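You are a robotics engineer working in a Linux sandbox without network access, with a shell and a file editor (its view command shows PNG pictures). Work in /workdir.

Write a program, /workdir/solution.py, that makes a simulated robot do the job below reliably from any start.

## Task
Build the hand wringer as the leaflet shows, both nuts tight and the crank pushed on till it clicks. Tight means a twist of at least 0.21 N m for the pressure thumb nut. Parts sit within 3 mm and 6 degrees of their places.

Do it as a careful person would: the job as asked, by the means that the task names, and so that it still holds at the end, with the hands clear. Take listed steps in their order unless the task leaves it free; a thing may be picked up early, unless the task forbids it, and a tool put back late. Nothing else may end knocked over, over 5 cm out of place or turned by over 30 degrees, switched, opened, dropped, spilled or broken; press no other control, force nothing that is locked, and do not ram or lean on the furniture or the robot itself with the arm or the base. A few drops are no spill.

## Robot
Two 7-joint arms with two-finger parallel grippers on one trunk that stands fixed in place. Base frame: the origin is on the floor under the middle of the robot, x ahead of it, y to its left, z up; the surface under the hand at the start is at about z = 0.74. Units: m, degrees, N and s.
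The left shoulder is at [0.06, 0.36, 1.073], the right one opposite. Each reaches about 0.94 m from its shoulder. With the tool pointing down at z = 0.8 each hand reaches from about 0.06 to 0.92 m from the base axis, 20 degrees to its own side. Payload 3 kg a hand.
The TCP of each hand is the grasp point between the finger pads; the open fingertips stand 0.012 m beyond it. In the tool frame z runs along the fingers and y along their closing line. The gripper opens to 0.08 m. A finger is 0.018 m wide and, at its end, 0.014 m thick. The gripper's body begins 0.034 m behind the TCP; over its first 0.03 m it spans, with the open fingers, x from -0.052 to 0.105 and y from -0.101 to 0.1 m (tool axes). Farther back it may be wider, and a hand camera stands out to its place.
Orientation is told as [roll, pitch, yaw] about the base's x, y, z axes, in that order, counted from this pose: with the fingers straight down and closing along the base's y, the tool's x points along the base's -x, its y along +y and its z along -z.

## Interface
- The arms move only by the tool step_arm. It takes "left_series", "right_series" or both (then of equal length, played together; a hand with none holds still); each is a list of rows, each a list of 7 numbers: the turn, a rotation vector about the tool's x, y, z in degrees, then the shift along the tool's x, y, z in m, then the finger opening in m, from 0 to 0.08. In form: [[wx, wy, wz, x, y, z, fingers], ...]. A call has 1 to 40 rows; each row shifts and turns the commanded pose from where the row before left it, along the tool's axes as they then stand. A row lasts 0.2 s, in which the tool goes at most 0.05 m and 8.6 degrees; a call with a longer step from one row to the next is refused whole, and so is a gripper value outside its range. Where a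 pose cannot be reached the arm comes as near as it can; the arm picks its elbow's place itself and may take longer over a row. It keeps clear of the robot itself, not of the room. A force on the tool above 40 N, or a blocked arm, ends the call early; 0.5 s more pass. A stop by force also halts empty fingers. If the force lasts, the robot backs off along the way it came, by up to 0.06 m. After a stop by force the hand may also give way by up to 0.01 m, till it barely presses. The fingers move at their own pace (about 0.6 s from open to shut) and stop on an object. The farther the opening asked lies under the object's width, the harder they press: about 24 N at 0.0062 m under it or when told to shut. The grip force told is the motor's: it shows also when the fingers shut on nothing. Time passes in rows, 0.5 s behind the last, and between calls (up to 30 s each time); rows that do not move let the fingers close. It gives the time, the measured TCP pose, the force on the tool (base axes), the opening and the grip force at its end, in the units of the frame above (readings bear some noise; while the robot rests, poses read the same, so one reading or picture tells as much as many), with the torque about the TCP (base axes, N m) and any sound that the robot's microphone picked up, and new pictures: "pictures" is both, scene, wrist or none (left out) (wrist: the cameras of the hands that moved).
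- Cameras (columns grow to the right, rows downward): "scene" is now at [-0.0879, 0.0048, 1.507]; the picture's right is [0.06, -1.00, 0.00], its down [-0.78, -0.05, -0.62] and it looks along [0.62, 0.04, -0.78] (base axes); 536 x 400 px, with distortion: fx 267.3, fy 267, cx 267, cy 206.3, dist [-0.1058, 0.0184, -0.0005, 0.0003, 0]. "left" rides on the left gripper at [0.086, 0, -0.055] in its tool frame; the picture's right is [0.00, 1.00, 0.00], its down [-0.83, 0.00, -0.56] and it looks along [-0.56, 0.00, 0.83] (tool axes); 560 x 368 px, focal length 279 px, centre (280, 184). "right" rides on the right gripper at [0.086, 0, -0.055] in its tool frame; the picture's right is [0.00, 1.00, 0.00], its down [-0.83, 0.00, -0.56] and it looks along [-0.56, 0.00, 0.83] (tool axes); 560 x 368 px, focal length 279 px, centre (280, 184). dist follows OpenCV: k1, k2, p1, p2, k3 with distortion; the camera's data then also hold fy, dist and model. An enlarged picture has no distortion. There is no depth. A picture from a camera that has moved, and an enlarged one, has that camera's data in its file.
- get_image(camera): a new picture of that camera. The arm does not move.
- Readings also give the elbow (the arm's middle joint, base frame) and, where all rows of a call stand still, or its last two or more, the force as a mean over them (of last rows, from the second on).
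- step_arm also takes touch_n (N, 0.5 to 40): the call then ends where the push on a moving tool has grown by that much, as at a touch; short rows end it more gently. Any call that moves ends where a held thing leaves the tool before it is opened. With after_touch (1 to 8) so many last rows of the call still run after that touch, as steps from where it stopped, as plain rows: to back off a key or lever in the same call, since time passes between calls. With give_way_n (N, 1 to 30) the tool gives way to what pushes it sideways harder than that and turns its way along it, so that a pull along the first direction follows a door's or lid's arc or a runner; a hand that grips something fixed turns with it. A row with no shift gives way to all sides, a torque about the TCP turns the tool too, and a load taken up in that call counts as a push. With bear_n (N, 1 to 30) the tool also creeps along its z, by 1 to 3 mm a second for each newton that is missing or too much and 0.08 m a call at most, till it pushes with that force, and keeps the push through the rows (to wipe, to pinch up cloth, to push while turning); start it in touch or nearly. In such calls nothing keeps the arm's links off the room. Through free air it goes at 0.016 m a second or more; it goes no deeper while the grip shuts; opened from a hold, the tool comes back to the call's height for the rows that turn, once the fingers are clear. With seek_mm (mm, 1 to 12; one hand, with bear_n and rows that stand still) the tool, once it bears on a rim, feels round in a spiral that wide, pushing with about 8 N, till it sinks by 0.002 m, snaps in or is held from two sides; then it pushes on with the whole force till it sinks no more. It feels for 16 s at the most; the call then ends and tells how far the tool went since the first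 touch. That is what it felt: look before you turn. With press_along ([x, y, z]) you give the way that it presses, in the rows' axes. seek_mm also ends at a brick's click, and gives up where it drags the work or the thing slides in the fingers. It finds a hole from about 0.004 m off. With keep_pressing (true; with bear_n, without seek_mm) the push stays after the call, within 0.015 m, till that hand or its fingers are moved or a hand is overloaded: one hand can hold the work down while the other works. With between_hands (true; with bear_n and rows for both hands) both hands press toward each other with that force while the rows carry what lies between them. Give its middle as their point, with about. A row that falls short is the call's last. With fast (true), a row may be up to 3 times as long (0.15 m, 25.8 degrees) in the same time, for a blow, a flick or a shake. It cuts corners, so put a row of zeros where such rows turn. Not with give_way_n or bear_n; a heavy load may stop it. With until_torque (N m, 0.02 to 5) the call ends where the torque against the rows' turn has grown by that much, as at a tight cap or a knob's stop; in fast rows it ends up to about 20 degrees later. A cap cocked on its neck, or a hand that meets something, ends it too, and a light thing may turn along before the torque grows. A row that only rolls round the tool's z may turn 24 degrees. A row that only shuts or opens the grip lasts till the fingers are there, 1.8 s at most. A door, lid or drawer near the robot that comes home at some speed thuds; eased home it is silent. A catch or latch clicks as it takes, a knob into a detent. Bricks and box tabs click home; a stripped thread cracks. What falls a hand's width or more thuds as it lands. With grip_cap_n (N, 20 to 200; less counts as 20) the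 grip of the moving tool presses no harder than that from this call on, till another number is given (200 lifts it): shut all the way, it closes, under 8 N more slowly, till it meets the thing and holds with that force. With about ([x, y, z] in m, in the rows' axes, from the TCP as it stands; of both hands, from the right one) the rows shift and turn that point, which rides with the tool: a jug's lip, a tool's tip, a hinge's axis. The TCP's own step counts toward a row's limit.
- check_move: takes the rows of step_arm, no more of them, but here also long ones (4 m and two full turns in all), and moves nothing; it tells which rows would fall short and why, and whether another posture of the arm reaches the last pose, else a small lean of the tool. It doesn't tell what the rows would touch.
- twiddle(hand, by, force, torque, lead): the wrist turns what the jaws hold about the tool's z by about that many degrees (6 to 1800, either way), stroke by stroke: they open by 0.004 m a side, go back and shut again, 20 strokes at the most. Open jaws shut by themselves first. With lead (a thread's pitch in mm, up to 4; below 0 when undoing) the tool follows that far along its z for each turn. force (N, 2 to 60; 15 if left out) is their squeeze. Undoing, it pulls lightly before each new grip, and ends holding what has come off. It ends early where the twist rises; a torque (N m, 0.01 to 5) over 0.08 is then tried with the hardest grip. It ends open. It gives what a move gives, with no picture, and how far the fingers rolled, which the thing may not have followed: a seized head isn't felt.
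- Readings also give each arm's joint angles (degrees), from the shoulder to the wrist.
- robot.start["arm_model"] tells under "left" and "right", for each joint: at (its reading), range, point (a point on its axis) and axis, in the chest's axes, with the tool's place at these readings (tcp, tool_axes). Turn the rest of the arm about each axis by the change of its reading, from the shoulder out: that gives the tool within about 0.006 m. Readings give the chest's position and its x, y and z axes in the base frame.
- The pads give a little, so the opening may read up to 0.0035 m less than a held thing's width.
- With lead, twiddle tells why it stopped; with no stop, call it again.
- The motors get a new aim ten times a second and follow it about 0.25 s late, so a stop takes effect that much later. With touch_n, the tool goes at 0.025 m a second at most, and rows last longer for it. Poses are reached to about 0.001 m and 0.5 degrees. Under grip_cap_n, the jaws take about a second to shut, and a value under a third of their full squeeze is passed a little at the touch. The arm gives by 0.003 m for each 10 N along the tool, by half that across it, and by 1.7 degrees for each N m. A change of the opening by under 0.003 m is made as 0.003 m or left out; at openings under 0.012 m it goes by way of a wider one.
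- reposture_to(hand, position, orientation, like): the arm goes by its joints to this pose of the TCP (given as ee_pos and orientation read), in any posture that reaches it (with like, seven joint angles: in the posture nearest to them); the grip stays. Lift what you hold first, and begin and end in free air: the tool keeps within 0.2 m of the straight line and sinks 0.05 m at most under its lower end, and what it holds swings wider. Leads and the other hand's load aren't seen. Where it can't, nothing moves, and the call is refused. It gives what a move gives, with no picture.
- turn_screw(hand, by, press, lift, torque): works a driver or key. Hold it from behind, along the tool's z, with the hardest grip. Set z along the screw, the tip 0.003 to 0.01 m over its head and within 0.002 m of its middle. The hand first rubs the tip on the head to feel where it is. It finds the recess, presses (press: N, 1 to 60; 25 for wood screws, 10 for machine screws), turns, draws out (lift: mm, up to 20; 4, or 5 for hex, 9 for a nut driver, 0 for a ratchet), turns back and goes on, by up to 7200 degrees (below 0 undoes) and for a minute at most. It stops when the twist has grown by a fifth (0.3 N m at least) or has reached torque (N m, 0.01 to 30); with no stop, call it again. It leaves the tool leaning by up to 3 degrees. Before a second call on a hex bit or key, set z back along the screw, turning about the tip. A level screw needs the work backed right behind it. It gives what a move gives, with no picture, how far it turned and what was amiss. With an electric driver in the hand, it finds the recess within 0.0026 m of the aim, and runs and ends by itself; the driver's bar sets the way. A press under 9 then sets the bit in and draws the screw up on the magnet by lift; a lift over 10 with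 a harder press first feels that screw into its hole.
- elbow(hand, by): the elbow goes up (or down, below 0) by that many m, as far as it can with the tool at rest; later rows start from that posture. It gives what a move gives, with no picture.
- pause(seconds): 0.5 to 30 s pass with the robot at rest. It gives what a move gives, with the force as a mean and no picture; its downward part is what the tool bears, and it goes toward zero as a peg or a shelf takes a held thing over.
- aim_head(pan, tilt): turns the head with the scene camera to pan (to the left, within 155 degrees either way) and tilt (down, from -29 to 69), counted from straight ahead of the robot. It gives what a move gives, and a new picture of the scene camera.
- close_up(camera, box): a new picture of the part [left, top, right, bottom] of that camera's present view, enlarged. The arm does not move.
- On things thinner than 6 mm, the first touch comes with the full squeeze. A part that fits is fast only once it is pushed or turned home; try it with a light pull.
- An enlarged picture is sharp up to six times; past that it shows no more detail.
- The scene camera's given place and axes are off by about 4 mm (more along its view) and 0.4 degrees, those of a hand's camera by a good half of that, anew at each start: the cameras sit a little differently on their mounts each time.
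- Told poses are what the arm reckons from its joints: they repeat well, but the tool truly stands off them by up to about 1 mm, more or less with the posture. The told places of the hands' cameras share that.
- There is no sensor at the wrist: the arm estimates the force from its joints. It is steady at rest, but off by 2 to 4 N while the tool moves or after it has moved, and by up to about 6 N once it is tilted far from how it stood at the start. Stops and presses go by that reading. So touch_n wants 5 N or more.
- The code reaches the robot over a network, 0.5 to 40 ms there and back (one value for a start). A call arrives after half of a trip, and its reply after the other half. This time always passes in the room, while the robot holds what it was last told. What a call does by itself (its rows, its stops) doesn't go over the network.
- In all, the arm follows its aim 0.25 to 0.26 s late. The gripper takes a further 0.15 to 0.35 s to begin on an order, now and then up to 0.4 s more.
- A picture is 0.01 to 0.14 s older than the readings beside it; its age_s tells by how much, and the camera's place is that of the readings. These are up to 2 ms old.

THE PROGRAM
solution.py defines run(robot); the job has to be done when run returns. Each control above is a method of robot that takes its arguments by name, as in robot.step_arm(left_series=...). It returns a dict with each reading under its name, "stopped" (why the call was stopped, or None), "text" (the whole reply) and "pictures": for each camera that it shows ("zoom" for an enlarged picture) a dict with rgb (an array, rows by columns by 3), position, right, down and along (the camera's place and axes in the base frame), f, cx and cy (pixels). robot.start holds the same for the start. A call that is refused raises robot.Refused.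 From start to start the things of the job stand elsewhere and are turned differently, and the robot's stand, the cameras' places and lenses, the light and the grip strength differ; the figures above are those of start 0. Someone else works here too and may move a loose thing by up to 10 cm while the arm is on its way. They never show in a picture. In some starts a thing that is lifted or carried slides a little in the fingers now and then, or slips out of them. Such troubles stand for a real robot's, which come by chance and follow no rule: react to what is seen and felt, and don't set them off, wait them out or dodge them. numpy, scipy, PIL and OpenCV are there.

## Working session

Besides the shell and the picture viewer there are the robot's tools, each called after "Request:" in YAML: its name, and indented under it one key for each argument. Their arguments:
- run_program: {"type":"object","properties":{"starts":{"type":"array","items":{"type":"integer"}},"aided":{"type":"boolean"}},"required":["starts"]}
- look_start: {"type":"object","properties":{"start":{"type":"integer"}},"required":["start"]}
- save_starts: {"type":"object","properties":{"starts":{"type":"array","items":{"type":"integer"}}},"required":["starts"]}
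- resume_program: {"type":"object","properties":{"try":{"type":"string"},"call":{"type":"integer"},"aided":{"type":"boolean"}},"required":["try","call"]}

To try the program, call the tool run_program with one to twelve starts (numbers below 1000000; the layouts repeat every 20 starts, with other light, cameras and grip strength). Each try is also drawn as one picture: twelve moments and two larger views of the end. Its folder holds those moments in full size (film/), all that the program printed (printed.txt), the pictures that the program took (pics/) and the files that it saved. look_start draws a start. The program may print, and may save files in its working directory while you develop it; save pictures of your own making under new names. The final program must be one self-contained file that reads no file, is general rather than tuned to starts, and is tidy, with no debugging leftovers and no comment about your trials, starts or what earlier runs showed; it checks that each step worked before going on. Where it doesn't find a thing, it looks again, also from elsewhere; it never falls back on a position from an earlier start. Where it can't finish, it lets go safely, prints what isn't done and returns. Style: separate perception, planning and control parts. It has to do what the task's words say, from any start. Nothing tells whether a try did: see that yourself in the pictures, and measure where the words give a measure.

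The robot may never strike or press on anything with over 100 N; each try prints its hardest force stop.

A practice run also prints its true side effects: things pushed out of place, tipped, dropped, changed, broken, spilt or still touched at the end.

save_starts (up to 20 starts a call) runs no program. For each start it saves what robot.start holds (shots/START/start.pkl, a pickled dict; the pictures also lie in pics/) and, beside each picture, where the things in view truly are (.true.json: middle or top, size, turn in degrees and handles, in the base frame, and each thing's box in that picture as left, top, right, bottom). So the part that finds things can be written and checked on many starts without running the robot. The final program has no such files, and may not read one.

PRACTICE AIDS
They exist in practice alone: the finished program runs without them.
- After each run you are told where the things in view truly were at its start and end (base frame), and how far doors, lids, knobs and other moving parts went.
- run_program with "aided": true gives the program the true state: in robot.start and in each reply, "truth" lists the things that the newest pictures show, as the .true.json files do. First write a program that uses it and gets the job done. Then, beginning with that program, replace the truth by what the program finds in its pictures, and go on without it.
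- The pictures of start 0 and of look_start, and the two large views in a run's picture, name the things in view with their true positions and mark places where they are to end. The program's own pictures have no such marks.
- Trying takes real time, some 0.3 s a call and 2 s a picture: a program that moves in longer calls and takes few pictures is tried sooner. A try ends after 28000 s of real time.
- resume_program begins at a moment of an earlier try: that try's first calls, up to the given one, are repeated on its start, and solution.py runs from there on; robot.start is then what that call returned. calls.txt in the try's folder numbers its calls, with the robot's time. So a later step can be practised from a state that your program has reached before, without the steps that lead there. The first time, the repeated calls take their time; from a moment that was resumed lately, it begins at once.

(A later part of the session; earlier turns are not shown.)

```bash
mkdir -p /workdir/src; cd /workdir
cat > src/00_geometry.py <<'EOF'
"""Builds the hand wringer of the leaflet with a two-armed robot.

Sections: geometry, models, perception, planning, control, the job.
A pose is a 4x4 matrix in the base frame; lengths are in m unless a table says mm.
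"""
import itertools
from dataclasses import dataclass, field

import cv2
import numpy as np
from scipy.optimize import least_squares
from scipy.spatial.transform import Rotation

cv2.setNumThreads(1)

# ---------------------------------------------------------------- geometry

MM = 1e-3
X, Y, Z = np.eye(3)


def shift(vector):
    pose = np.eye(4)
    pose[:3, 3] = vector
    return pose


def turn(axis, degrees):
    pose = np.eye(4)
    pose[:3, :3] = cv2.Rodrigues(np.radians(degrees) * np.asarray(axis, float))[0]
    return pose


def at_mm(x=0.0, y=0.0, z=0.0):
    return shift(np.array([x, y, z]) * MM)


def inverse(pose):
    result = np.eye(4)
    result[:3, :3] = pose[:3, :3].T
    result[:3, 3] = -pose[:3, 3] @ pose[:3, :3]
    return result


def apply(pose, points):
    return points @ pose[:3, :3].T + pose[:3, 3]


def unit(vectors):
    return vectors / (np.linalg.norm(vectors, axis=-1, keepdims=True) + 1e-12)


def moved_to(pose, position):
    result = pose.copy()
    result[:3, 3] = position
    return result


def turned(pose, axis, degrees):
    """The pose turned about its own origin, round an axis given in the base frame."""
    return moved_to(turn(axis, degrees) @ pose, pose[:3, 3])


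def nudged(pose, step):
    """The pose after a step (shift, rotation vector) along the base axes."""
    return shift(step[:3]) @ turned(pose, step[3:], np.degrees(1.0))


def difference(pose, reference):
    """The step that takes reference to pose."""
    rotation = Rotation.from_matrix(pose[:3, :3] @ reference[:3, :3].T)
    return np.r_[pose[:3, 3] - reference[:3, 3], rotation.as_rotvec()]


def distance(pose, other):
    return float(np.linalg.norm(pose[:3, 3] - other[:3, 3]))


def angle(pose, other):
    cosine = (np.sum(pose[:3, :3] * other[:3, :3]) - 1) / 2
    return float(np.degrees(np.arccos(np.clip(cosine, -1, 1))))


def heading(vector):
    return float(np.degrees(np.arctan2(vector[1], vector[0])))


def steps(low, high, step):
    """Evenly spaced values from low to high, no farther apart than step."""
    return np.linspace(low, high, int(np.ceil((high - low) / step - 1e-9)) + 1)


def grid(*axes):
    return np.stack(np.meshgrid(*axes, indexing="ij"), -1).reshape(-1, len(axes))


def thinned(array, count):
    return array[np.linspace(0, len(array) - 1, min(count, len(array))).astype(int)]


@dataclass(eq=False)
class Solid:
    """A box, or (round) a cylinder along its own z."""
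    pose: np.ndarray
    half: np.ndarray
    round: bool = False

    def placed(self, pose):
        return Solid(pose @ self.pose, self.half, self.round)

    def local(self, points):
        return (points - self.pose[:3, 3]) @ self.pose[:3, :3]

    def gap(self, points):
        """Signed distance of the points from the surface."""
        local = self.local(points)
        over = np.abs(local) - self.half
        if self.round:
            over = np.stack([np.hypot(local[:, 0], local[:, 1]) - self.half[0], over[:, 2]], 1)
        return np.linalg.norm(np.maximum(over, 0), axis=1) + np.minimum(over.max(1), 0)

    def hides(self, points, eye, grown=-0.3 * MM):
        """Whether the solid lies between each point and the eye."""
        start, half = self.local(points), self.half + grown
        way = self.local(eye) - start + 1e-12
        low, high = (-half - start) / way, (half - start) / way
        enter, leave = np.minimum(low, high).max(1), np.maximum(low, high).min(1)
        if self.round:
            a = np.sum(way[:, :2] ** 2, 1)
            b = np.sum(way[:, :2] * start[:, :2], 1)
            square = b * b - a * (np.sum(start[:, :2] ** 2, 1) - half[0] ** 2)
            root = np.sqrt(np.maximum(square, 0))
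            enter, leave = np.maximum(enter, (-b - root) / a), np.minimum(leave, (-b + root) / a)
        return np.maximum(enter, 0) < np.minimum(leave, 1)

    def surface(self, spacing):
        """Points spread over the surface."""
        if self.round:
            around = steps(0, 2 * np.pi, min(spacing / self.half[0], np.pi / 4))[1:]
            turns, heights = grid(around, steps(-self.half[2], self.half[2], spacing)).T
            points = np.c_[self.half[0] * np.cos(turns), self.half[0] * np.sin(turns), heights]
        else:
            points = grid(*[steps(-h, h, spacing) for h in self.half])
            points = points[(np.abs(points) > self.half - 1e-9).any(1)]
        return apply(self.pose, points)

    def flanks(self, eye, spacing):
        """Points and tangents on the two lines that outline a cylinder seen from the eye."""
        seen, radius = self.local(eye), self.half[0]
        spread = np.arccos(min(1.0, radius / (np.hypot(seen[0], seen[1]) + 1e-9)))
        count = max(1, round(2 * self.half[2] / spacing))
        turns, heights = grid(np.arctan2(seen[1], seen[0]) + np.array([-spread, spread]),
                              ((np.arange(count) + 0.5) / count * 2 - 1) * self.half[2]).T
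        points = np.c_[radius * np.cos(turns), radius * np.sin(turns), heights]
        return np.c_[apply(self.pose, points), np.tile(self.pose[:3, 2], (len(points), 1))]


def box(x, y, z):
    """A box from its ranges in mm."""
    ranges = np.array([x, y, z], float) * MM
    return Solid(shift(ranges.mean(1)), np.abs(ranges[:, 1] - ranges[:, 0]) / 2)


def cylinder(start, end, radius):
    """A cylinder between two points, in mm."""
    start, end = np.array(start, float) * MM, np.array(end, float) * MM
    pose = shift((start + end) / 2)
    pose[:3, :3] = Rotation.align_vectors([unit(end - start)], [Z])[0].as_matrix()
    return Solid(pose, np.array([radius * MM, radius * MM, np.linalg.norm(end - start) / 2]), True)


EOF
cat > src/10_models.py <<'EOF'
# ---------------------------------------------------------------- models (tables in mm)

TABLE_Z = 0.74
BOARD_THICKNESS = 9 * MM
BED_TOP = 20
ROD_X, ROD_Y, TALL_ROD, SHORT_ROD = 98, 18, 149, 136
HOLE = 4.7
CRANK_THROW = 44
THREAD_PITCH = 1.25

# Colours are (log r/g, log g/b, log brightness) relative to the wood: mean, then spread.
WOOD = ((0.0, 0.0, 0.0), (0.04, 0.065, 0.35))
BLUE = ((-0.5, -0.58, -0.5), (0.17, 0.14, 0.5))
GREEN = ((-0.65, 0.11, -0.75), (0.25, 0.14, 0.6))
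GREY = ((-0.08, -0.16, -0.4), (0.07, 0.08, 0.5))
TAN = ((0.07, 0.14, -0.1), (0.07, 0.1, 0.45))
BROWN = ((0.37, 0.06, -0.9), (0.15, 0.15, 0.5))
BLACK = ((-0.09, -0.19, -1.45), (0.1, 0.11, 0.45))
BRASS = ((0.2, 0.95, -0.7), (0.13, 0.3, 0.7))
RED = ((0.8, 0.08, -0.75), (0.2, 0.15, 0.5))
WHITE = ((-0.09, -0.17, 0.25), (0.06, 0.07, 0.3))
CREAM = ((-0.08, -0.09, 0.2), (0.06, 0.06, 0.35))
ORANGE = ((0.34, 0.36, -0.4), (0.12, 0.17, 0.5))
PAPER = ((-0.07, -0.14, 0.1), (0.06, 0.07, 0.35))


def polyline(corners, spacing):
    """Points and tangents along the corners."""
    corners = np.array(corners, float)
    along = np.r_[0, np.cumsum(np.linalg.norm(np.diff(corners, axis=0), axis=1))]
    marks = steps(0, along[-1], spacing)
    points = np.stack([np.interp(marks, along, column) for column in corners.T], 1)
    return np.c_[(points[1:] + points[:-1]) / 2 * MM, unit(np.diff(points, axis=0))]


def arc(centre, first, second, radius, spacing, span=360):
    """Points and tangents on a circle that sets out from axis first toward axis second."""
    count = max(6, round(np.radians(span) * radius / spacing))
    turns = np.radians(span) * (np.arange(count)[:, None] + 0.5) / count
    points = np.array(centre) + radius * (np.cos(turns) * first + np.sin(turns) * second)
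    return np.c_[points * MM, np.cos(turns) * second - np.sin(turns) * first]


def box_edges(x, y, z, spacing):
    corners = grid(x, y, z)
    return [polyline([a, b], spacing) for a, b in itertools.combinations(corners, 2) if np.sum(a != b) == 1]


@dataclass(eq=False)
class Shape:
    """A kind of thing. Its first solid is the one that bears its colour."""
    name: str
    colour: tuple
    solids: list
    edges: list
    spacing: float
    rests: list = field(default_factory=lambda: [np.eye(4)])
    twins: list = field(default_factory=lambda: [np.eye(4), turn(Z, 180)])
    axis: np.ndarray = None

    def __post_init__(self):
        self.edges = np.vstack(self.edges)
        self.points = np.vstack([solid.surface(max(6, 2 * self.spacing) * MM) for solid in self.solids])
        self.size = float(np.ptp(self.points, axis=0).max())
        self.hull = self.solids[0].surface(self.size / 3)

    def resting(self, rest, yaw, x, y, level):
        """The pose in which it lies on a level surface."""
        pose = turn(Z, yaw) @ rest
        return moved_to(pose, [x, y, level - apply(pose, self.points)[:, 2].min()])

    def outline(self, pose, eye):
        """Points and tangents of the edges that show from the eye."""
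        seen_from = apply(inverse(pose), eye)
        edges = np.vstack([self.edges] + [s.flanks(seen_from, self.spacing * MM) for s in self.solids if s.round])
        for solid in self.solids:
            edges = edges[~solid.hides(edges[:, :3], seen_from)]
        return apply(pose, edges[:, :3]), edges[:, 3:] @ pose[:3, :3].T

    def nearest_twin(self, pose, reference):
        """Of the poses in which it looks the same, the one turned least from the reference."""
        poses = [pose @ twin for twin in self.twins]
        if self.axis is not None:
            poses = [p @ turn(self.axis, np.degrees(difference(inverse(p) @ reference, np.eye(4))[3:] @ self.axis))
                     for p in poses]
        return min(poses, key=lambda p: angle(p, reference))


FLIPS = [np.eye(4), turn(Z, 180), turn(X, 180), turn(Y, 180)]


def make_block(name, colour, height, grooves):
    """A block with x across its thickness; grooves lists its grooved faces (+1 top, -1 bottom)."""
    top, edges = height / 2, []
    for face in (-1, 1):
        z, gap = face * top, 6.5 if face in grooves else 0
        for side in (-1, 1):
            edges += [polyline([(-9, side * 27, z), (9, side * 27, z)], 1.5),
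                      polyline([(face * 9, side * 27, -top), (face * 9, side * 27, top)], 1.5),
                      arc((0, side * ROD_Y, z), X, Y, HOLE, 1.2)]
            edges += [polyline([(x, side * gap, z), (x, side * 27, z)], 1.5) for x in (-9, 9)]
            if gap:
                edges += [polyline([(-9, side * gap, z), (9, side * gap, z)], 3),
                          arc((side * 9, 0, z), Y, -face * Z, 6, 1.5, 180)]
    either_way_up = len(grooves) != 1
    rests = [np.eye(4), turn(Y, 90), turn(X, 90)] + ([] if either_way_up else [turn(X, 180)])
    return Shape(name, colour, [box((-9, 9), (-27, 27), (-top, top))], edges, 1.5, rests,
                 FLIPS if either_way_up else FLIPS[:2])


def make_roller(name, colour, long_end):
    """A roller along x, its longer shaft toward +x."""
    solids = [cylinder((-70, 0, 0), (70, 0, 0), 18)]
    edges = []
    for side, end in ((-1, 109), (1, long_end)):
        solids += [cylinder((side * 70, 0, 0), (side * 88, 0, 0), 7.5),
                   cylinder((side * 88, 0, 0), (side * (end - 1), 0, 0), 5)]
        edges += [arc((side * x, 0, 0), Y, Z, r, 1.0) for x, r in ((70, 17.8), (88, 7.4), (end - 0.5, 4.5))]
    return Shape(name, colour, solids, edges, 3, twins=FLIPS[:2 if long_end == 109 else 1], axis=X)


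def make_bed():
    """The bed, with its origin on the table under its middle and the tall rods at (+, +) and (-, -)."""
    solids = [box((-115, 115), (-50, 50), (0, BED_TOP))]
    edges = box_edges((-115, 115), (-50, 50), (0, BED_TOP), 3)
    for x, y in grid((-ROD_X, ROD_X), (-ROD_Y, ROD_Y)):
        top = TALL_ROD if x * y > 0 else SHORT_ROD
        solids.append(cylinder((x, y, BED_TOP), (x, y, top - 2), 4))
        edges += [arc((x, y, top), X, Y, 2.4, 1.0), arc((x, y, BED_TOP), X, Y, 4, 1.5)]
    return Shape("bed", GREEN, solids, edges, 3)


def make_tray():
    edges = []
    for side in (-1, 1):
        for inset, z in ((0, 7.5), (2, 7.5), (1, -7.5)):
            edges += [polyline([(-64, side * (28 - inset), z), (64, side * (28 - inset), z)], 3),
                      polyline([(side * (70 - inset), -22, z), (side * (70 - inset), 22, z)], 1.5)]
    return Shape("drip tray", WHITE, [box((-70, 70), (-28, 28), (-7.5, 7.5))], edges, 3)


def make_bar():
    edges = box_edges((-112, 112), (-27, 27), (-6, 6), 3)
    edges += [arc(centre, X, Y, HOLE, 1.0) for centre in grid((-ROD_X, ROD_X), (-ROD_Y, ROD_Y), (-6, 6))]
    return Shape("top bar", GREEN, [box((-112, 112), (-27, 27), (-6, 6))], edges, 3, twins=FLIPS)


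def make_nut():
    edges = [arc((0, 0, z), X, Y, r, 1.0) for r in (4.2, 14.7) for z in (-7, 7)]
    return Shape("thumb nut", BRASS, [cylinder((0, 0, -7), (0, 0, 7), 14.7)], edges, 1.0,
                 [np.eye(4), turn(X, 90)], [np.eye(4), turn(X, 180)], Z)


def make_crank():
    """The crank, with its origin in the middle of the handle and the hub's mouth toward -x."""
    hub = -CRANK_THROW
    solids = [cylinder((-19, 0, 0), (19, 0, 0), 10.5), cylinder((-54, hub, 0), (-23.5, hub, 0), 10.5),
              box((-29.5, -23.5), (hub, 0), (-6, 6)), cylinder((-29.5, 0, 0), (-23.5, 0, 0), 7.5)]
    edges = [arc((x, y, 0), Y, Z, r, 1.2) for x, y, r in
             ((-54, hub, 10.5), (-54, hub, 5.3), (-23.5, hub, 10.5), (-19, 0, 10.5), (19, 0, 10.5), (23, 0, 6.5))]
    edges += [polyline([(x, hub + 9, z), (x, -5, z)], 1.5) for x, z in grid((-29.5, -23.5), (-6, 6))]
    return Shape("crank", ORANGE, solids, edges, 1.5, [np.eye(4), turn(X, 180)], [np.eye(4)])


def make_board():
    ranges = (-130, 130), (-125, 125), (-4.5, 4.5)
    return Shape("board", BLUE, [box(*ranges)], box_edges(*ranges, 5), 5)


def make_leaflet():
    """The leaning card, its origin at the middle of its foot; it faces -x."""
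    lean, ranges = turn(Y, 32), ((0, 2), (-205, 205), (0, 310))
    edges = np.vstack(box_edges(*ranges, 5))
    edges = np.c_[apply(lean, edges[:, :3]), edges[:, 3:] @ lean[:3, :3].T]
    return Shape("leaflet", PAPER, [box(*ranges).placed(lean)], [edges], 5, twins=[np.eye(4)])


BED, TRAY, BAR, NUT, CRANK = make_bed(), make_tray(), make_bar(), make_nut(), make_crank()
BOARD, LEAFLET = make_board(), make_leaflet()
LOWER = make_block("lower bearing block", GREY, 38, (1,))
MIDDLE = make_block("middle bearing block", TAN, 36, (-1, 1))
UPPER = make_block("top bearing block", BROWN, 18, (-1,))
BUFFER = make_block("rubber buffer", BLACK, 12, ())
DRIVE_ROLLER = make_roller("cream drive roller", CREAM, 126)
TOP_ROLLER = make_roller("red top roller", RED, 109)
BLOCKS = (LOWER, MIDDLE, UPPER, BUFFER)
ROLLERS = (DRIVE_ROLLER, TOP_ROLLER)

# The hand in its tool frame.
HAND_BODY = [box((-21, 21), (-102, 102), (-52, -34)), box((-26, 30), (-104, 104), (-106, -52)),
             box((-52, -26), (-45, 45), (-94, -54)), box((72, 112), (-15, 15), (-88, -48)),
             box((30, 72), (-7, 7), (-100, -70)), box((-60, 60), (-95, 95), (-146, -106)),
             cylinder((0, 0, -290), (0, 0, -146), 48)]


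def fingers(opening):
    inner = opening / MM / 2
    return [box((-half, half), (side * (inner + near), side * (inner + far)), z) for side in (-1, 1)
            for half, near, far, z in ((9, 0, 14.5, (-6, 12)), (10, 3, 19, (-16, -6)), (11, 10, 26, (-34, -16)))]


@dataclass(eq=False)
class Thing:
    """One thing on the table, where it was last seen."""
    shape: Shape
    pose: np.ndarray
    quality: float = 0.0
    fitted: bool = False

    def solids(self):
        return [solid.placed(self.pose) for solid in self.shape.solids]


EOF
cat > src/20_vision.py <<'EOF'
# ---------------------------------------------------------------- perception: pictures and model fits

def colour_features(rgb):
    logs = np.log(cv2.GaussianBlur(rgb, (0, 0), 0.8) + 4)
    return np.dstack([logs[..., 0] - logs[..., 1], logs[..., 1] - logs[..., 2], logs.mean(2)])


def likeness(features, colour):
    mean, spread = np.float32(colour[0]), np.float32(colour[1])
    return np.exp(-0.5 * np.sum(((features - mean[:features.shape[2]]) / spread[:features.shape[2]]) ** 2, 2))


def wood_tint(rgb):
    """The hue of the table's wood in a picture that shows much of it."""
    features = colour_features(rgb)[::4, ::4]
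    red, yellow, light = features.transpose(2, 0, 1)
    woody = (red > 0.06) & (red < 0.35) & (yellow > 0.14) & (yellow < 0.5) & (light > 4.5)
    return np.median(features[woody], 0)[:2] if woody.any() else np.float32([0.16, 0.27])


class View:
    """A picture with its camera's pose; blinds are the solids of the hand in front of it."""

    def __init__(self, rgb, lens, camera, blinds, tint):
        self.rgb, self.camera, self.blinds, self.tint = rgb.astype(np.float32), camera, blinds, tint
        self.f, self.centre = lens[0], np.array(lens[1:]) - 0.5
        self.eye = camera[:3, 3]
        self.extent = np.array(rgb.shape[1::-1])
        self.cache = {}

    def cached(self, key, make):
        if key not in self.cache:
            self.cache[key] = make()
        return self.cache[key]

    def to_camera(self, points):
        return (points - self.eye) @ self.camera[:3, :3]

    def project(self, points):
        local = self.to_camera(points)
        return self.f * local[..., :2] / np.maximum(local[..., 2:], 1e-3) + self.centre

    def on_level(self, pixel, level):
        """The point at that height which shows at the pixel."""
        ray = self.camera[:3, :3] @ np.r_[(np.asarray(pixel) - self.centre) / self.f, 1]
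        return self.eye + ray * (level - self.eye[2]) / min(ray[2], -1e-3)

    def shows(self, pixels, border=2):
        return np.all((pixels >= border) & (pixels < self.extent - 1 - border), -1)

    def pixels_per_metre(self, point):
        return self.f / max(0.03, self.to_camera(point)[2])

    def normals(self, points, tangents):
        along = unit(self.project(points + 1e-4 * tangents) - self.project(points))
        return np.c_[-along[:, 1], along[:, 0]]

    def silhouette(self, solids, grown=0):
        """A mask of the pixels that the solids cover."""
        mask = np.zeros(self.rgb.shape[:2], np.uint8)
        for solid in solids:
            points = solid.surface(solid.half.max())
            points = points[self.to_camera(points)[:, 2] > 0.01]
            if len(points) > 2:
                cv2.fillConvexPoly(mask, cv2.convexHull(np.round(self.project(points)).astype(np.int32)), 1)
        return cv2.dilate(mask, np.ones((2 * grown + 1,) * 2, np.uint8)) > 0

    @property
    def clear(self):
        """Where the fingers do not cover the picture."""
        return self.cached("clear", lambda: ~self.silhouette(self.blinds, 3))

    @property
    def features(self):
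        """Colours relative to the wood, with the uneven light taken out."""
        def make():
            features = colour_features(self.rgb) - np.float32([*self.tint, 0])
            small = features[::8, ::8]
            wood, blue = (likeness(small[..., :2], colour) * self.clear[::8, ::8] for colour in (WOOD, BLUE))
            light, weight = wood * small[..., 2] + blue * (small[..., 2] - BLUE[0][2]), wood + blue
            overall = (light.sum() + 5.0) / (weight.sum() + 1)
            light, weight = (cv2.GaussianBlur(a.astype(np.float32), (0, 0), 6) for a in (light, weight))
            features[..., 2] -= cv2.resize((light + 0.02 * overall) / (weight + 0.02), tuple(self.extent))
            return features
        return self.cached("features", make)

    def colour_map(self, colour):
        """How likely each pixel has this colour rather than that of the table or a board."""
        def make():
            ground = self.cached("ground", lambda: [likeness(self.features, c) for c in (WOOD, BLUE)])
            own = likeness(self.features, colour)
            others = sum(g for g, c in zip(ground, (WOOD, BLUE)) if c is not colour)
            return (own / (own + others + 0.04) * self.clear).astype(np.float32)
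        return self.cached(colour, make)

    def edge_maps(self, corner, far_corner, pooling):
        """Edge strength in eight directions over a part of the picture, pooled and blurred."""
        part = self.rgb[corner[1]:far_corner[1], corner[0]:far_corner[0]]
        part = np.log(cv2.GaussianBlur(part, (0, 0), 1.0) + 25)
        gx, gy = (cv2.Sobel(part, cv2.CV_32F, *order) / 8 for order in ((1, 0), (0, 1)))
        xx, xy, yy = np.sum(gx * gx, 2), np.sum(gx * gy, 2), np.sum(gy * gy, 2)
        power = np.hypot(xx - yy, 2 * xy)
        strength, direction = power / (power + 0.035 ** 2), np.arctan2(2 * xy, xx - yy) * np.float32(4 / np.pi)
        maps = []
        for index in range(8):
            layer = strength * np.clip(1.6 - np.abs((direction - index + 4) % 8 - 4), 0, 1)
            layer = cv2.dilate(layer, np.ones((pooling | 1,) * 2, np.uint8))[pooling // 2::pooling, pooling // 2::pooling]
            maps.append(cv2.GaussianBlur(layer, (0, 0), 0.7))
        return np.array(maps)

    def find_edges(self, pixels, normals, reach):
        """Offset along each normal to the likeliest edge within reach, and its strength (0 to 1)."""
        step = max(0.5, reach / 12)
        offsets = step * np.arange(-int(reach / step) - 3, int(reach / step) + 4)
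        blur = max(0.7, round(step))
        smooth = self.cached(("smooth", blur), lambda: cv2.GaussianBlur(self.rgb, (0, 0), blur))
        lines = pixels[:, None] + offsets[:, None] * normals[:, None]
        sideways = np.c_[normals[:, 1], -normals[:, 0]][:, None]
        profile = sum(cv2.remap(smooth, (lines + k * sideways).astype(np.float32), None, cv2.INTER_LINEAR,
                                borderMode=cv2.BORDER_REPLICATE) for k in (-1.2, 0, 1.2)) / 3
        slope = np.linalg.norm(profile[:, 4:] - profile[:, :-4], axis=2) / (4 * step)
        before, peak, after = slope[:, :-2], slope[:, 1:-1], slope[:, 2:]
        contrast = peak * max(1.0, step) / (profile[:, 3:-3].mean(2) + 25)
        strength = contrast ** 2 / (contrast ** 2 + 0.04 ** 2) * ((peak >= before) & (peak > after))
        best = np.argmax(strength * contrast ** 0.25 * np.exp(-0.5 * (offsets[3:-3] / (0.7 * reach)) ** 2), 1)
        chosen = np.arange(len(best)), best
        fraction = 0.5 * (before - after)[chosen] / np.minimum((before - 2 * peak + after)[chosen], -1e-6)
        return offsets[3:-3][best] + step * np.clip(fraction, -0.5, 0.5), strength[chosen]


def visible_outline(view, shape, pose, others=()):
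    points, tangents = shape.outline(pose, view.eye)
    seen = view.shows(view.project(points), 4)
    for solid in (*view.blinds, *others):
        seen &= ~solid.hides(points, view.eye, 0.4 * MM)
    return points[seen], tangents[seen]


def colour_probes(view, shape, pose, margin):
    """Points that show within the coloured solid's silhouette, and others just round it."""
    points = apply(pose, shape.hull)
    rim = points[cv2.convexHull(view.project(points).astype(np.float32), returnPoints=False).ravel()]
    rim = polyline(np.vstack([rim, rim[:1]]) / MM, shape.size / MM / 10)
    middle, sight = rim[:, :3].mean(0), unit(rim[:, :3] - view.eye)
    outward = unit(np.cross(rim[:, 3:], sight))
    outward *= np.sign(np.sum(outward * (rim[:, :3] - middle), 1))[:, None]
    inside = np.vstack([middle + share * (rim[:, :3] - middle) for share in (0.45, 0.8)])
    return inside, rim[:, :3] + margin * outward


def scan(view, shape, poses, shifts, tolerance, colour_weight=1.0, others=()):
    """For each pose the shift that matches the picture best: a list of (score, pose), best first."""
    scale = view.pixels_per_metre(poses[0][:3, 3])
    pooling = max(1, round(tolerance * scale / 1.5))
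    corners = np.vstack([apply(pose, thinned(shape.points, 60)) for pose in poses])
    reach = np.linalg.norm(shifts, axis=1).max() * scale * 1.3 + 6 * pooling + 10
    corner = np.clip(view.project(corners).min(0) - reach, 0, view.extent - 1).astype(int)
    far_corner = np.clip(view.project(corners).max(0) + reach, 0, view.extent).astype(int)
    if np.any(far_corner - corner < 4 * pooling):
        return []
    edges = view.edge_maps(corner, far_corner, pooling)
    pooled = np.s_[corner[1] + pooling // 2:far_corner[1]:pooling, corner[0] + pooling // 2:far_corner[0]:pooling]
    clear = np.pad(view.clear[pooled], 1).astype(np.float32)
    colour = np.pad(view.colour_map(shape.colour)[pooled], 1) if colour_weight else clear
    edges = np.pad(edges, ((0, 0), (1, 1), (1, 1))) * clear
    offsets = (shifts @ view.camera[:3, :3]).astype(np.float32)[:, None]
    origin = ((view.centre - corner - pooling // 2) / pooling + 1.5).astype(np.float32)

    def mean_at(layers, points, first=0):
        local = view.to_camera(points).astype(np.float32) + offsets
        zoom = np.float32(view.f / pooling) / np.maximum(local[..., 2], 0.01)
        column = np.clip((local[..., 0] * zoom + origin[0]).astype(np.int32), 0, clear.shape[1] - 1)
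        row = np.clip((local[..., 1] * zoom + origin[1]).astype(np.int32), 0, clear.shape[0] - 1)
        index = row * clear.shape[1] + column
        return layers.take(index + first * clear.size).sum(1) / (clear.take(index).sum(1) + 0.1 * len(points))

    results = []
    for pose in poses:
        points, tangents = shape.outline(pose, view.eye)
        seen = np.ones(len(points), bool)
        for solid in others:
            seen &= ~solid.hides(points, view.eye)
        points, tangents = thinned(points[seen], 160), thinned(tangents[seen], 160)
        if len(points) < 10:
            continue
        normals = view.normals(points, tangents)
        score = mean_at(edges, points, np.round(np.arctan2(normals[:, 1], normals[:, 0]) * 8 / np.pi).astype(int) % 8)
        if colour_weight:
            inside, outside = colour_probes(view, shape, pose, 0.8 * tolerance + 1.5 * MM)
            score = score + colour_weight * (mean_at(colour, inside) - 0.7 * mean_at(colour, outside))
        results.append((float(score.max()), shift(shifts[score.argmax()]) @ pose))
    return sorted(results, key=lambda result: -result[0])


def stiffness(shifts_mm, turns_degrees, frame=np.eye(4)):
    """Weights that hold a fit to its prior, from the spreads along and about the frame's axes."""
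    spreads = np.r_[np.broadcast_to(shifts_mm, 3) * MM, np.radians(np.broadcast_to(turns_degrees, 3))]
    axes = np.kron(np.eye(2), frame[:3, :3])
    return axes @ np.diag(spreads ** -2.0) @ axes.T


@dataclass(eq=False)
class Fit:
    """A fitted pose; support is the share of its edges found, weights its inverse covariance."""
    pose: np.ndarray
    support: float = 0.0
    count: int = 0
    weights: np.ndarray = None


def refine(views, shape, pose, hold, reach, prior=None, others=()):
    """Draws the model's edges onto those in the pictures, starting within reach (m) of them."""
    prior = pose if prior is None else prior
    for share in (1.0, 0.7, 0.45, 0.25, 0.1, 0.0):
        slopes, misses, trusts, scales = [], [], [], []
        for view in views:
            points, tangents = visible_outline(view, shape, pose, others)
            if len(points) < 5:
                continue
            scale = view.pixels_per_metre(pose[:3, 3])
            pixels_reach = max(share * reach * scale, 2.5, 0.6 * MM * scale)
            normals, local = view.normals(points, tangents), view.to_camera(points)
            miss, strength = view.find_edges(view.project(points), normals, pixels_reach)
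            across = np.c_[normals, -np.sum(normals * local[:, :2], 1) / local[:, 2]] * view.f / local[:, 2:]
            across = across @ view.camera[:3, :3].T
            slopes.append(np.c_[across, np.cross(points - pose[:3, 3], across)])
            misses.append(miss)
            trusts.append(strength)
            scales.append(np.full(len(miss), pixels_reach / 3))
        if not slopes:
            return Fit(pose)
        slopes, misses, trusts, scales = map(np.concatenate, (slopes, misses, trusts, scales))
        step, off = np.zeros(6), difference(pose, prior)
        for widening in (3, 1.5, 1, 1):
            weight = trusts / (1 + ((misses - slopes @ step) / (widening * scales)) ** 2) ** 2 / (1.5 * scales) ** 2
            weights = slopes.T @ (slopes * weight[:, None])
            step = np.linalg.solve(weights + hold, slopes.T @ (weight * misses) - hold @ off)
        pose = nudged(pose, step)
    found = trusts * np.exp(-0.5 * ((misses - slopes @ step) / (1.5 * scales)) ** 2)
    return Fit(pose, float(found.mean()), len(found), weights)


EOF
cat > dev/lib.py <<'EOF'
import glob,pickle,sys,os,time
_src=''.join(open(f).read() for f in sorted(glob.glob('/workdir/src/*.py')))
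open('/tmp/_sol.py','w').write(_src)
exec(compile(_src,'/tmp/_sol.py','exec'))
np.set_printoptions(precision=2,suppress=True,linewidth=170)
R0_=np.diag([-1.,1,-1])
def oldview(f,hand=None,mount=np.eye(4),tint=None):
    p=pickle.load(open(f,'rb')); r=p['read']
    hand=hand or min(('left','right'),key=lambda h:np.linalg.norm(r[h+'_ee_pos']-p['position']))
    tool=shift(r[hand+'_ee_pos']); tool[:3,:3]=Rotation.from_euler('xyz',r[hand+'_orientation'],degrees=True).as_matrix()@R0_
    cam=shift(p['position']); cam[:3,:3]=Rotation.from_matrix(np.c_[p['right'],p['down'],p['along']]).as_matrix()
    rgb=p['rgb'].astype(np.float32)
    v=View(rgb,(p['f'],p['cx'],p['cy']),cam@mount,[s.placed(tool) for s in fingers(r[hand+'_width'])],wood_tint(rgb) if tint is None else tint)
    v.tool=tool; v.truth=p.get('truth'); v.hand=hand; v.nominal=cam
    return v
def overlay(view,items,zoom=2,crop=True,others=(),rot=True,pad=25,maxw=800):
    allp=[view.project(visible_outline(view,s,p,others)[0]) for s,p in items]
    a=np.vstack(allp) if allp else np.zeros((0,2))
    lo,hi=np.array([0,0]),view.extent
    if crop and len(a): lo=np.clip(a.min(0)-pad,0,None).astype(int); hi=np.minimum(a.max(0)+pad,view.extent).astype(int)
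    zoom=min(zoom,maxw/max(hi-lo))
    im=cv2.resize((255*(view.rgb[lo[1]:hi[1],lo[0]:hi[0],::-1]/255)**0.75).clip(0,255).astype(np.uint8),None,fx=zoom,fy=zoom,interpolation=cv2.INTER_CUBIC)
    for u in (a-lo+0.5)*zoom-0.5: cv2.circle(im,tuple(np.round(u*16).astype(int)),14,(255,255,0),-1,cv2.LINE_AA,4)
    return np.ascontiguousarray(im[::-1,::-1]) if rot else im
def sheet(ims,out,width=1600):
    rows=[[]]
    for i in ims:
        if sum(j.shape[1] for j in rows[-1])+i.shape[1]>width and rows[-1]: rows.append([])
        rows[-1].append(i)
    W=max(sum(j.shape[1] for j in r) for r in rows)
    S=np.zeros((sum(max(j.shape[0] for j in r) for r in rows),W,3),np.uint8);y=0
    for r in rows:
        x=0
        for j in r: S[y:y+j.shape[0],x:x+j.shape[1]]=j;x+=j.shape[1]
        y+=max(j.shape[0] for j in r)
    cv2.imwrite(out,S)
def mmdeg(d): return np.r_[d[:3]*1e3,np.degrees(d[3:])]
EOF
cat > /tmp/t.py <<'EOF'
exec(open('/workdir/dev/lib.py').read())
R='/workdir/runs/004_start0/'
def P(x,y,z,yaw): return shift([x,y,z])@turn(Z,yaw)
cases=[('bed_top_z',BED,P(.501,.084,.74,-77)),('bed_front_z',BED,P(.501,.084,.74,-77)),('bed_side_z',BED,P(.501,.084,.74,-77)),
('blocks_top_z',MIDDLE,P(.448,-.203,.767,90)),('blocks_side',MIDDLE,P(.448,-.203,.767,90)),('blocks_side_z',UPPER,P(.448,-.259,.758,90)),('blocks_top_z',BUFFER,P(.448,-.315,.755,90)),
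('crank_top_z',CRANK,P(.557,-.341,.7595,-90)),('crank_a_z',CRANK,P(.557,-.341,.7595,-90)),('cream_top_z',DRIVE_ROLLER,P(.614,-.2315,.767,-90)),('cream_top',TRAY,P(.535,-.184,.7565,-90)),('bed_side_z',NUT,P(.352,.153,.747,0))]
ims=[]
for n,s,p in cases:
    v=oldview(R+n+'.pkl'); t=time.time()
    f=refine([v],s,p,stiffness(5,5),4*MM)
    print(n,s.name,mmdeg(difference(f.pose,p)),round(f.support,2),f.count,round(time.time()-t,2))
    ims.append(overlay(v,[(s,f.pose)],4,maxw=530,pad=8))
sheet(ims,'/tmp/a.png')
EOF
python3 /tmp/t.py
```

```text
Traceback (most recent call last):
  File "/tmp/t.py", line 9, in <module>
    v=oldview(R+n+'.pkl'); t=time.time()
  File "<string>", line 9, in oldview
  File "<string>", line 9, in <lambda>
KeyError: 'left_ee_pos'
```

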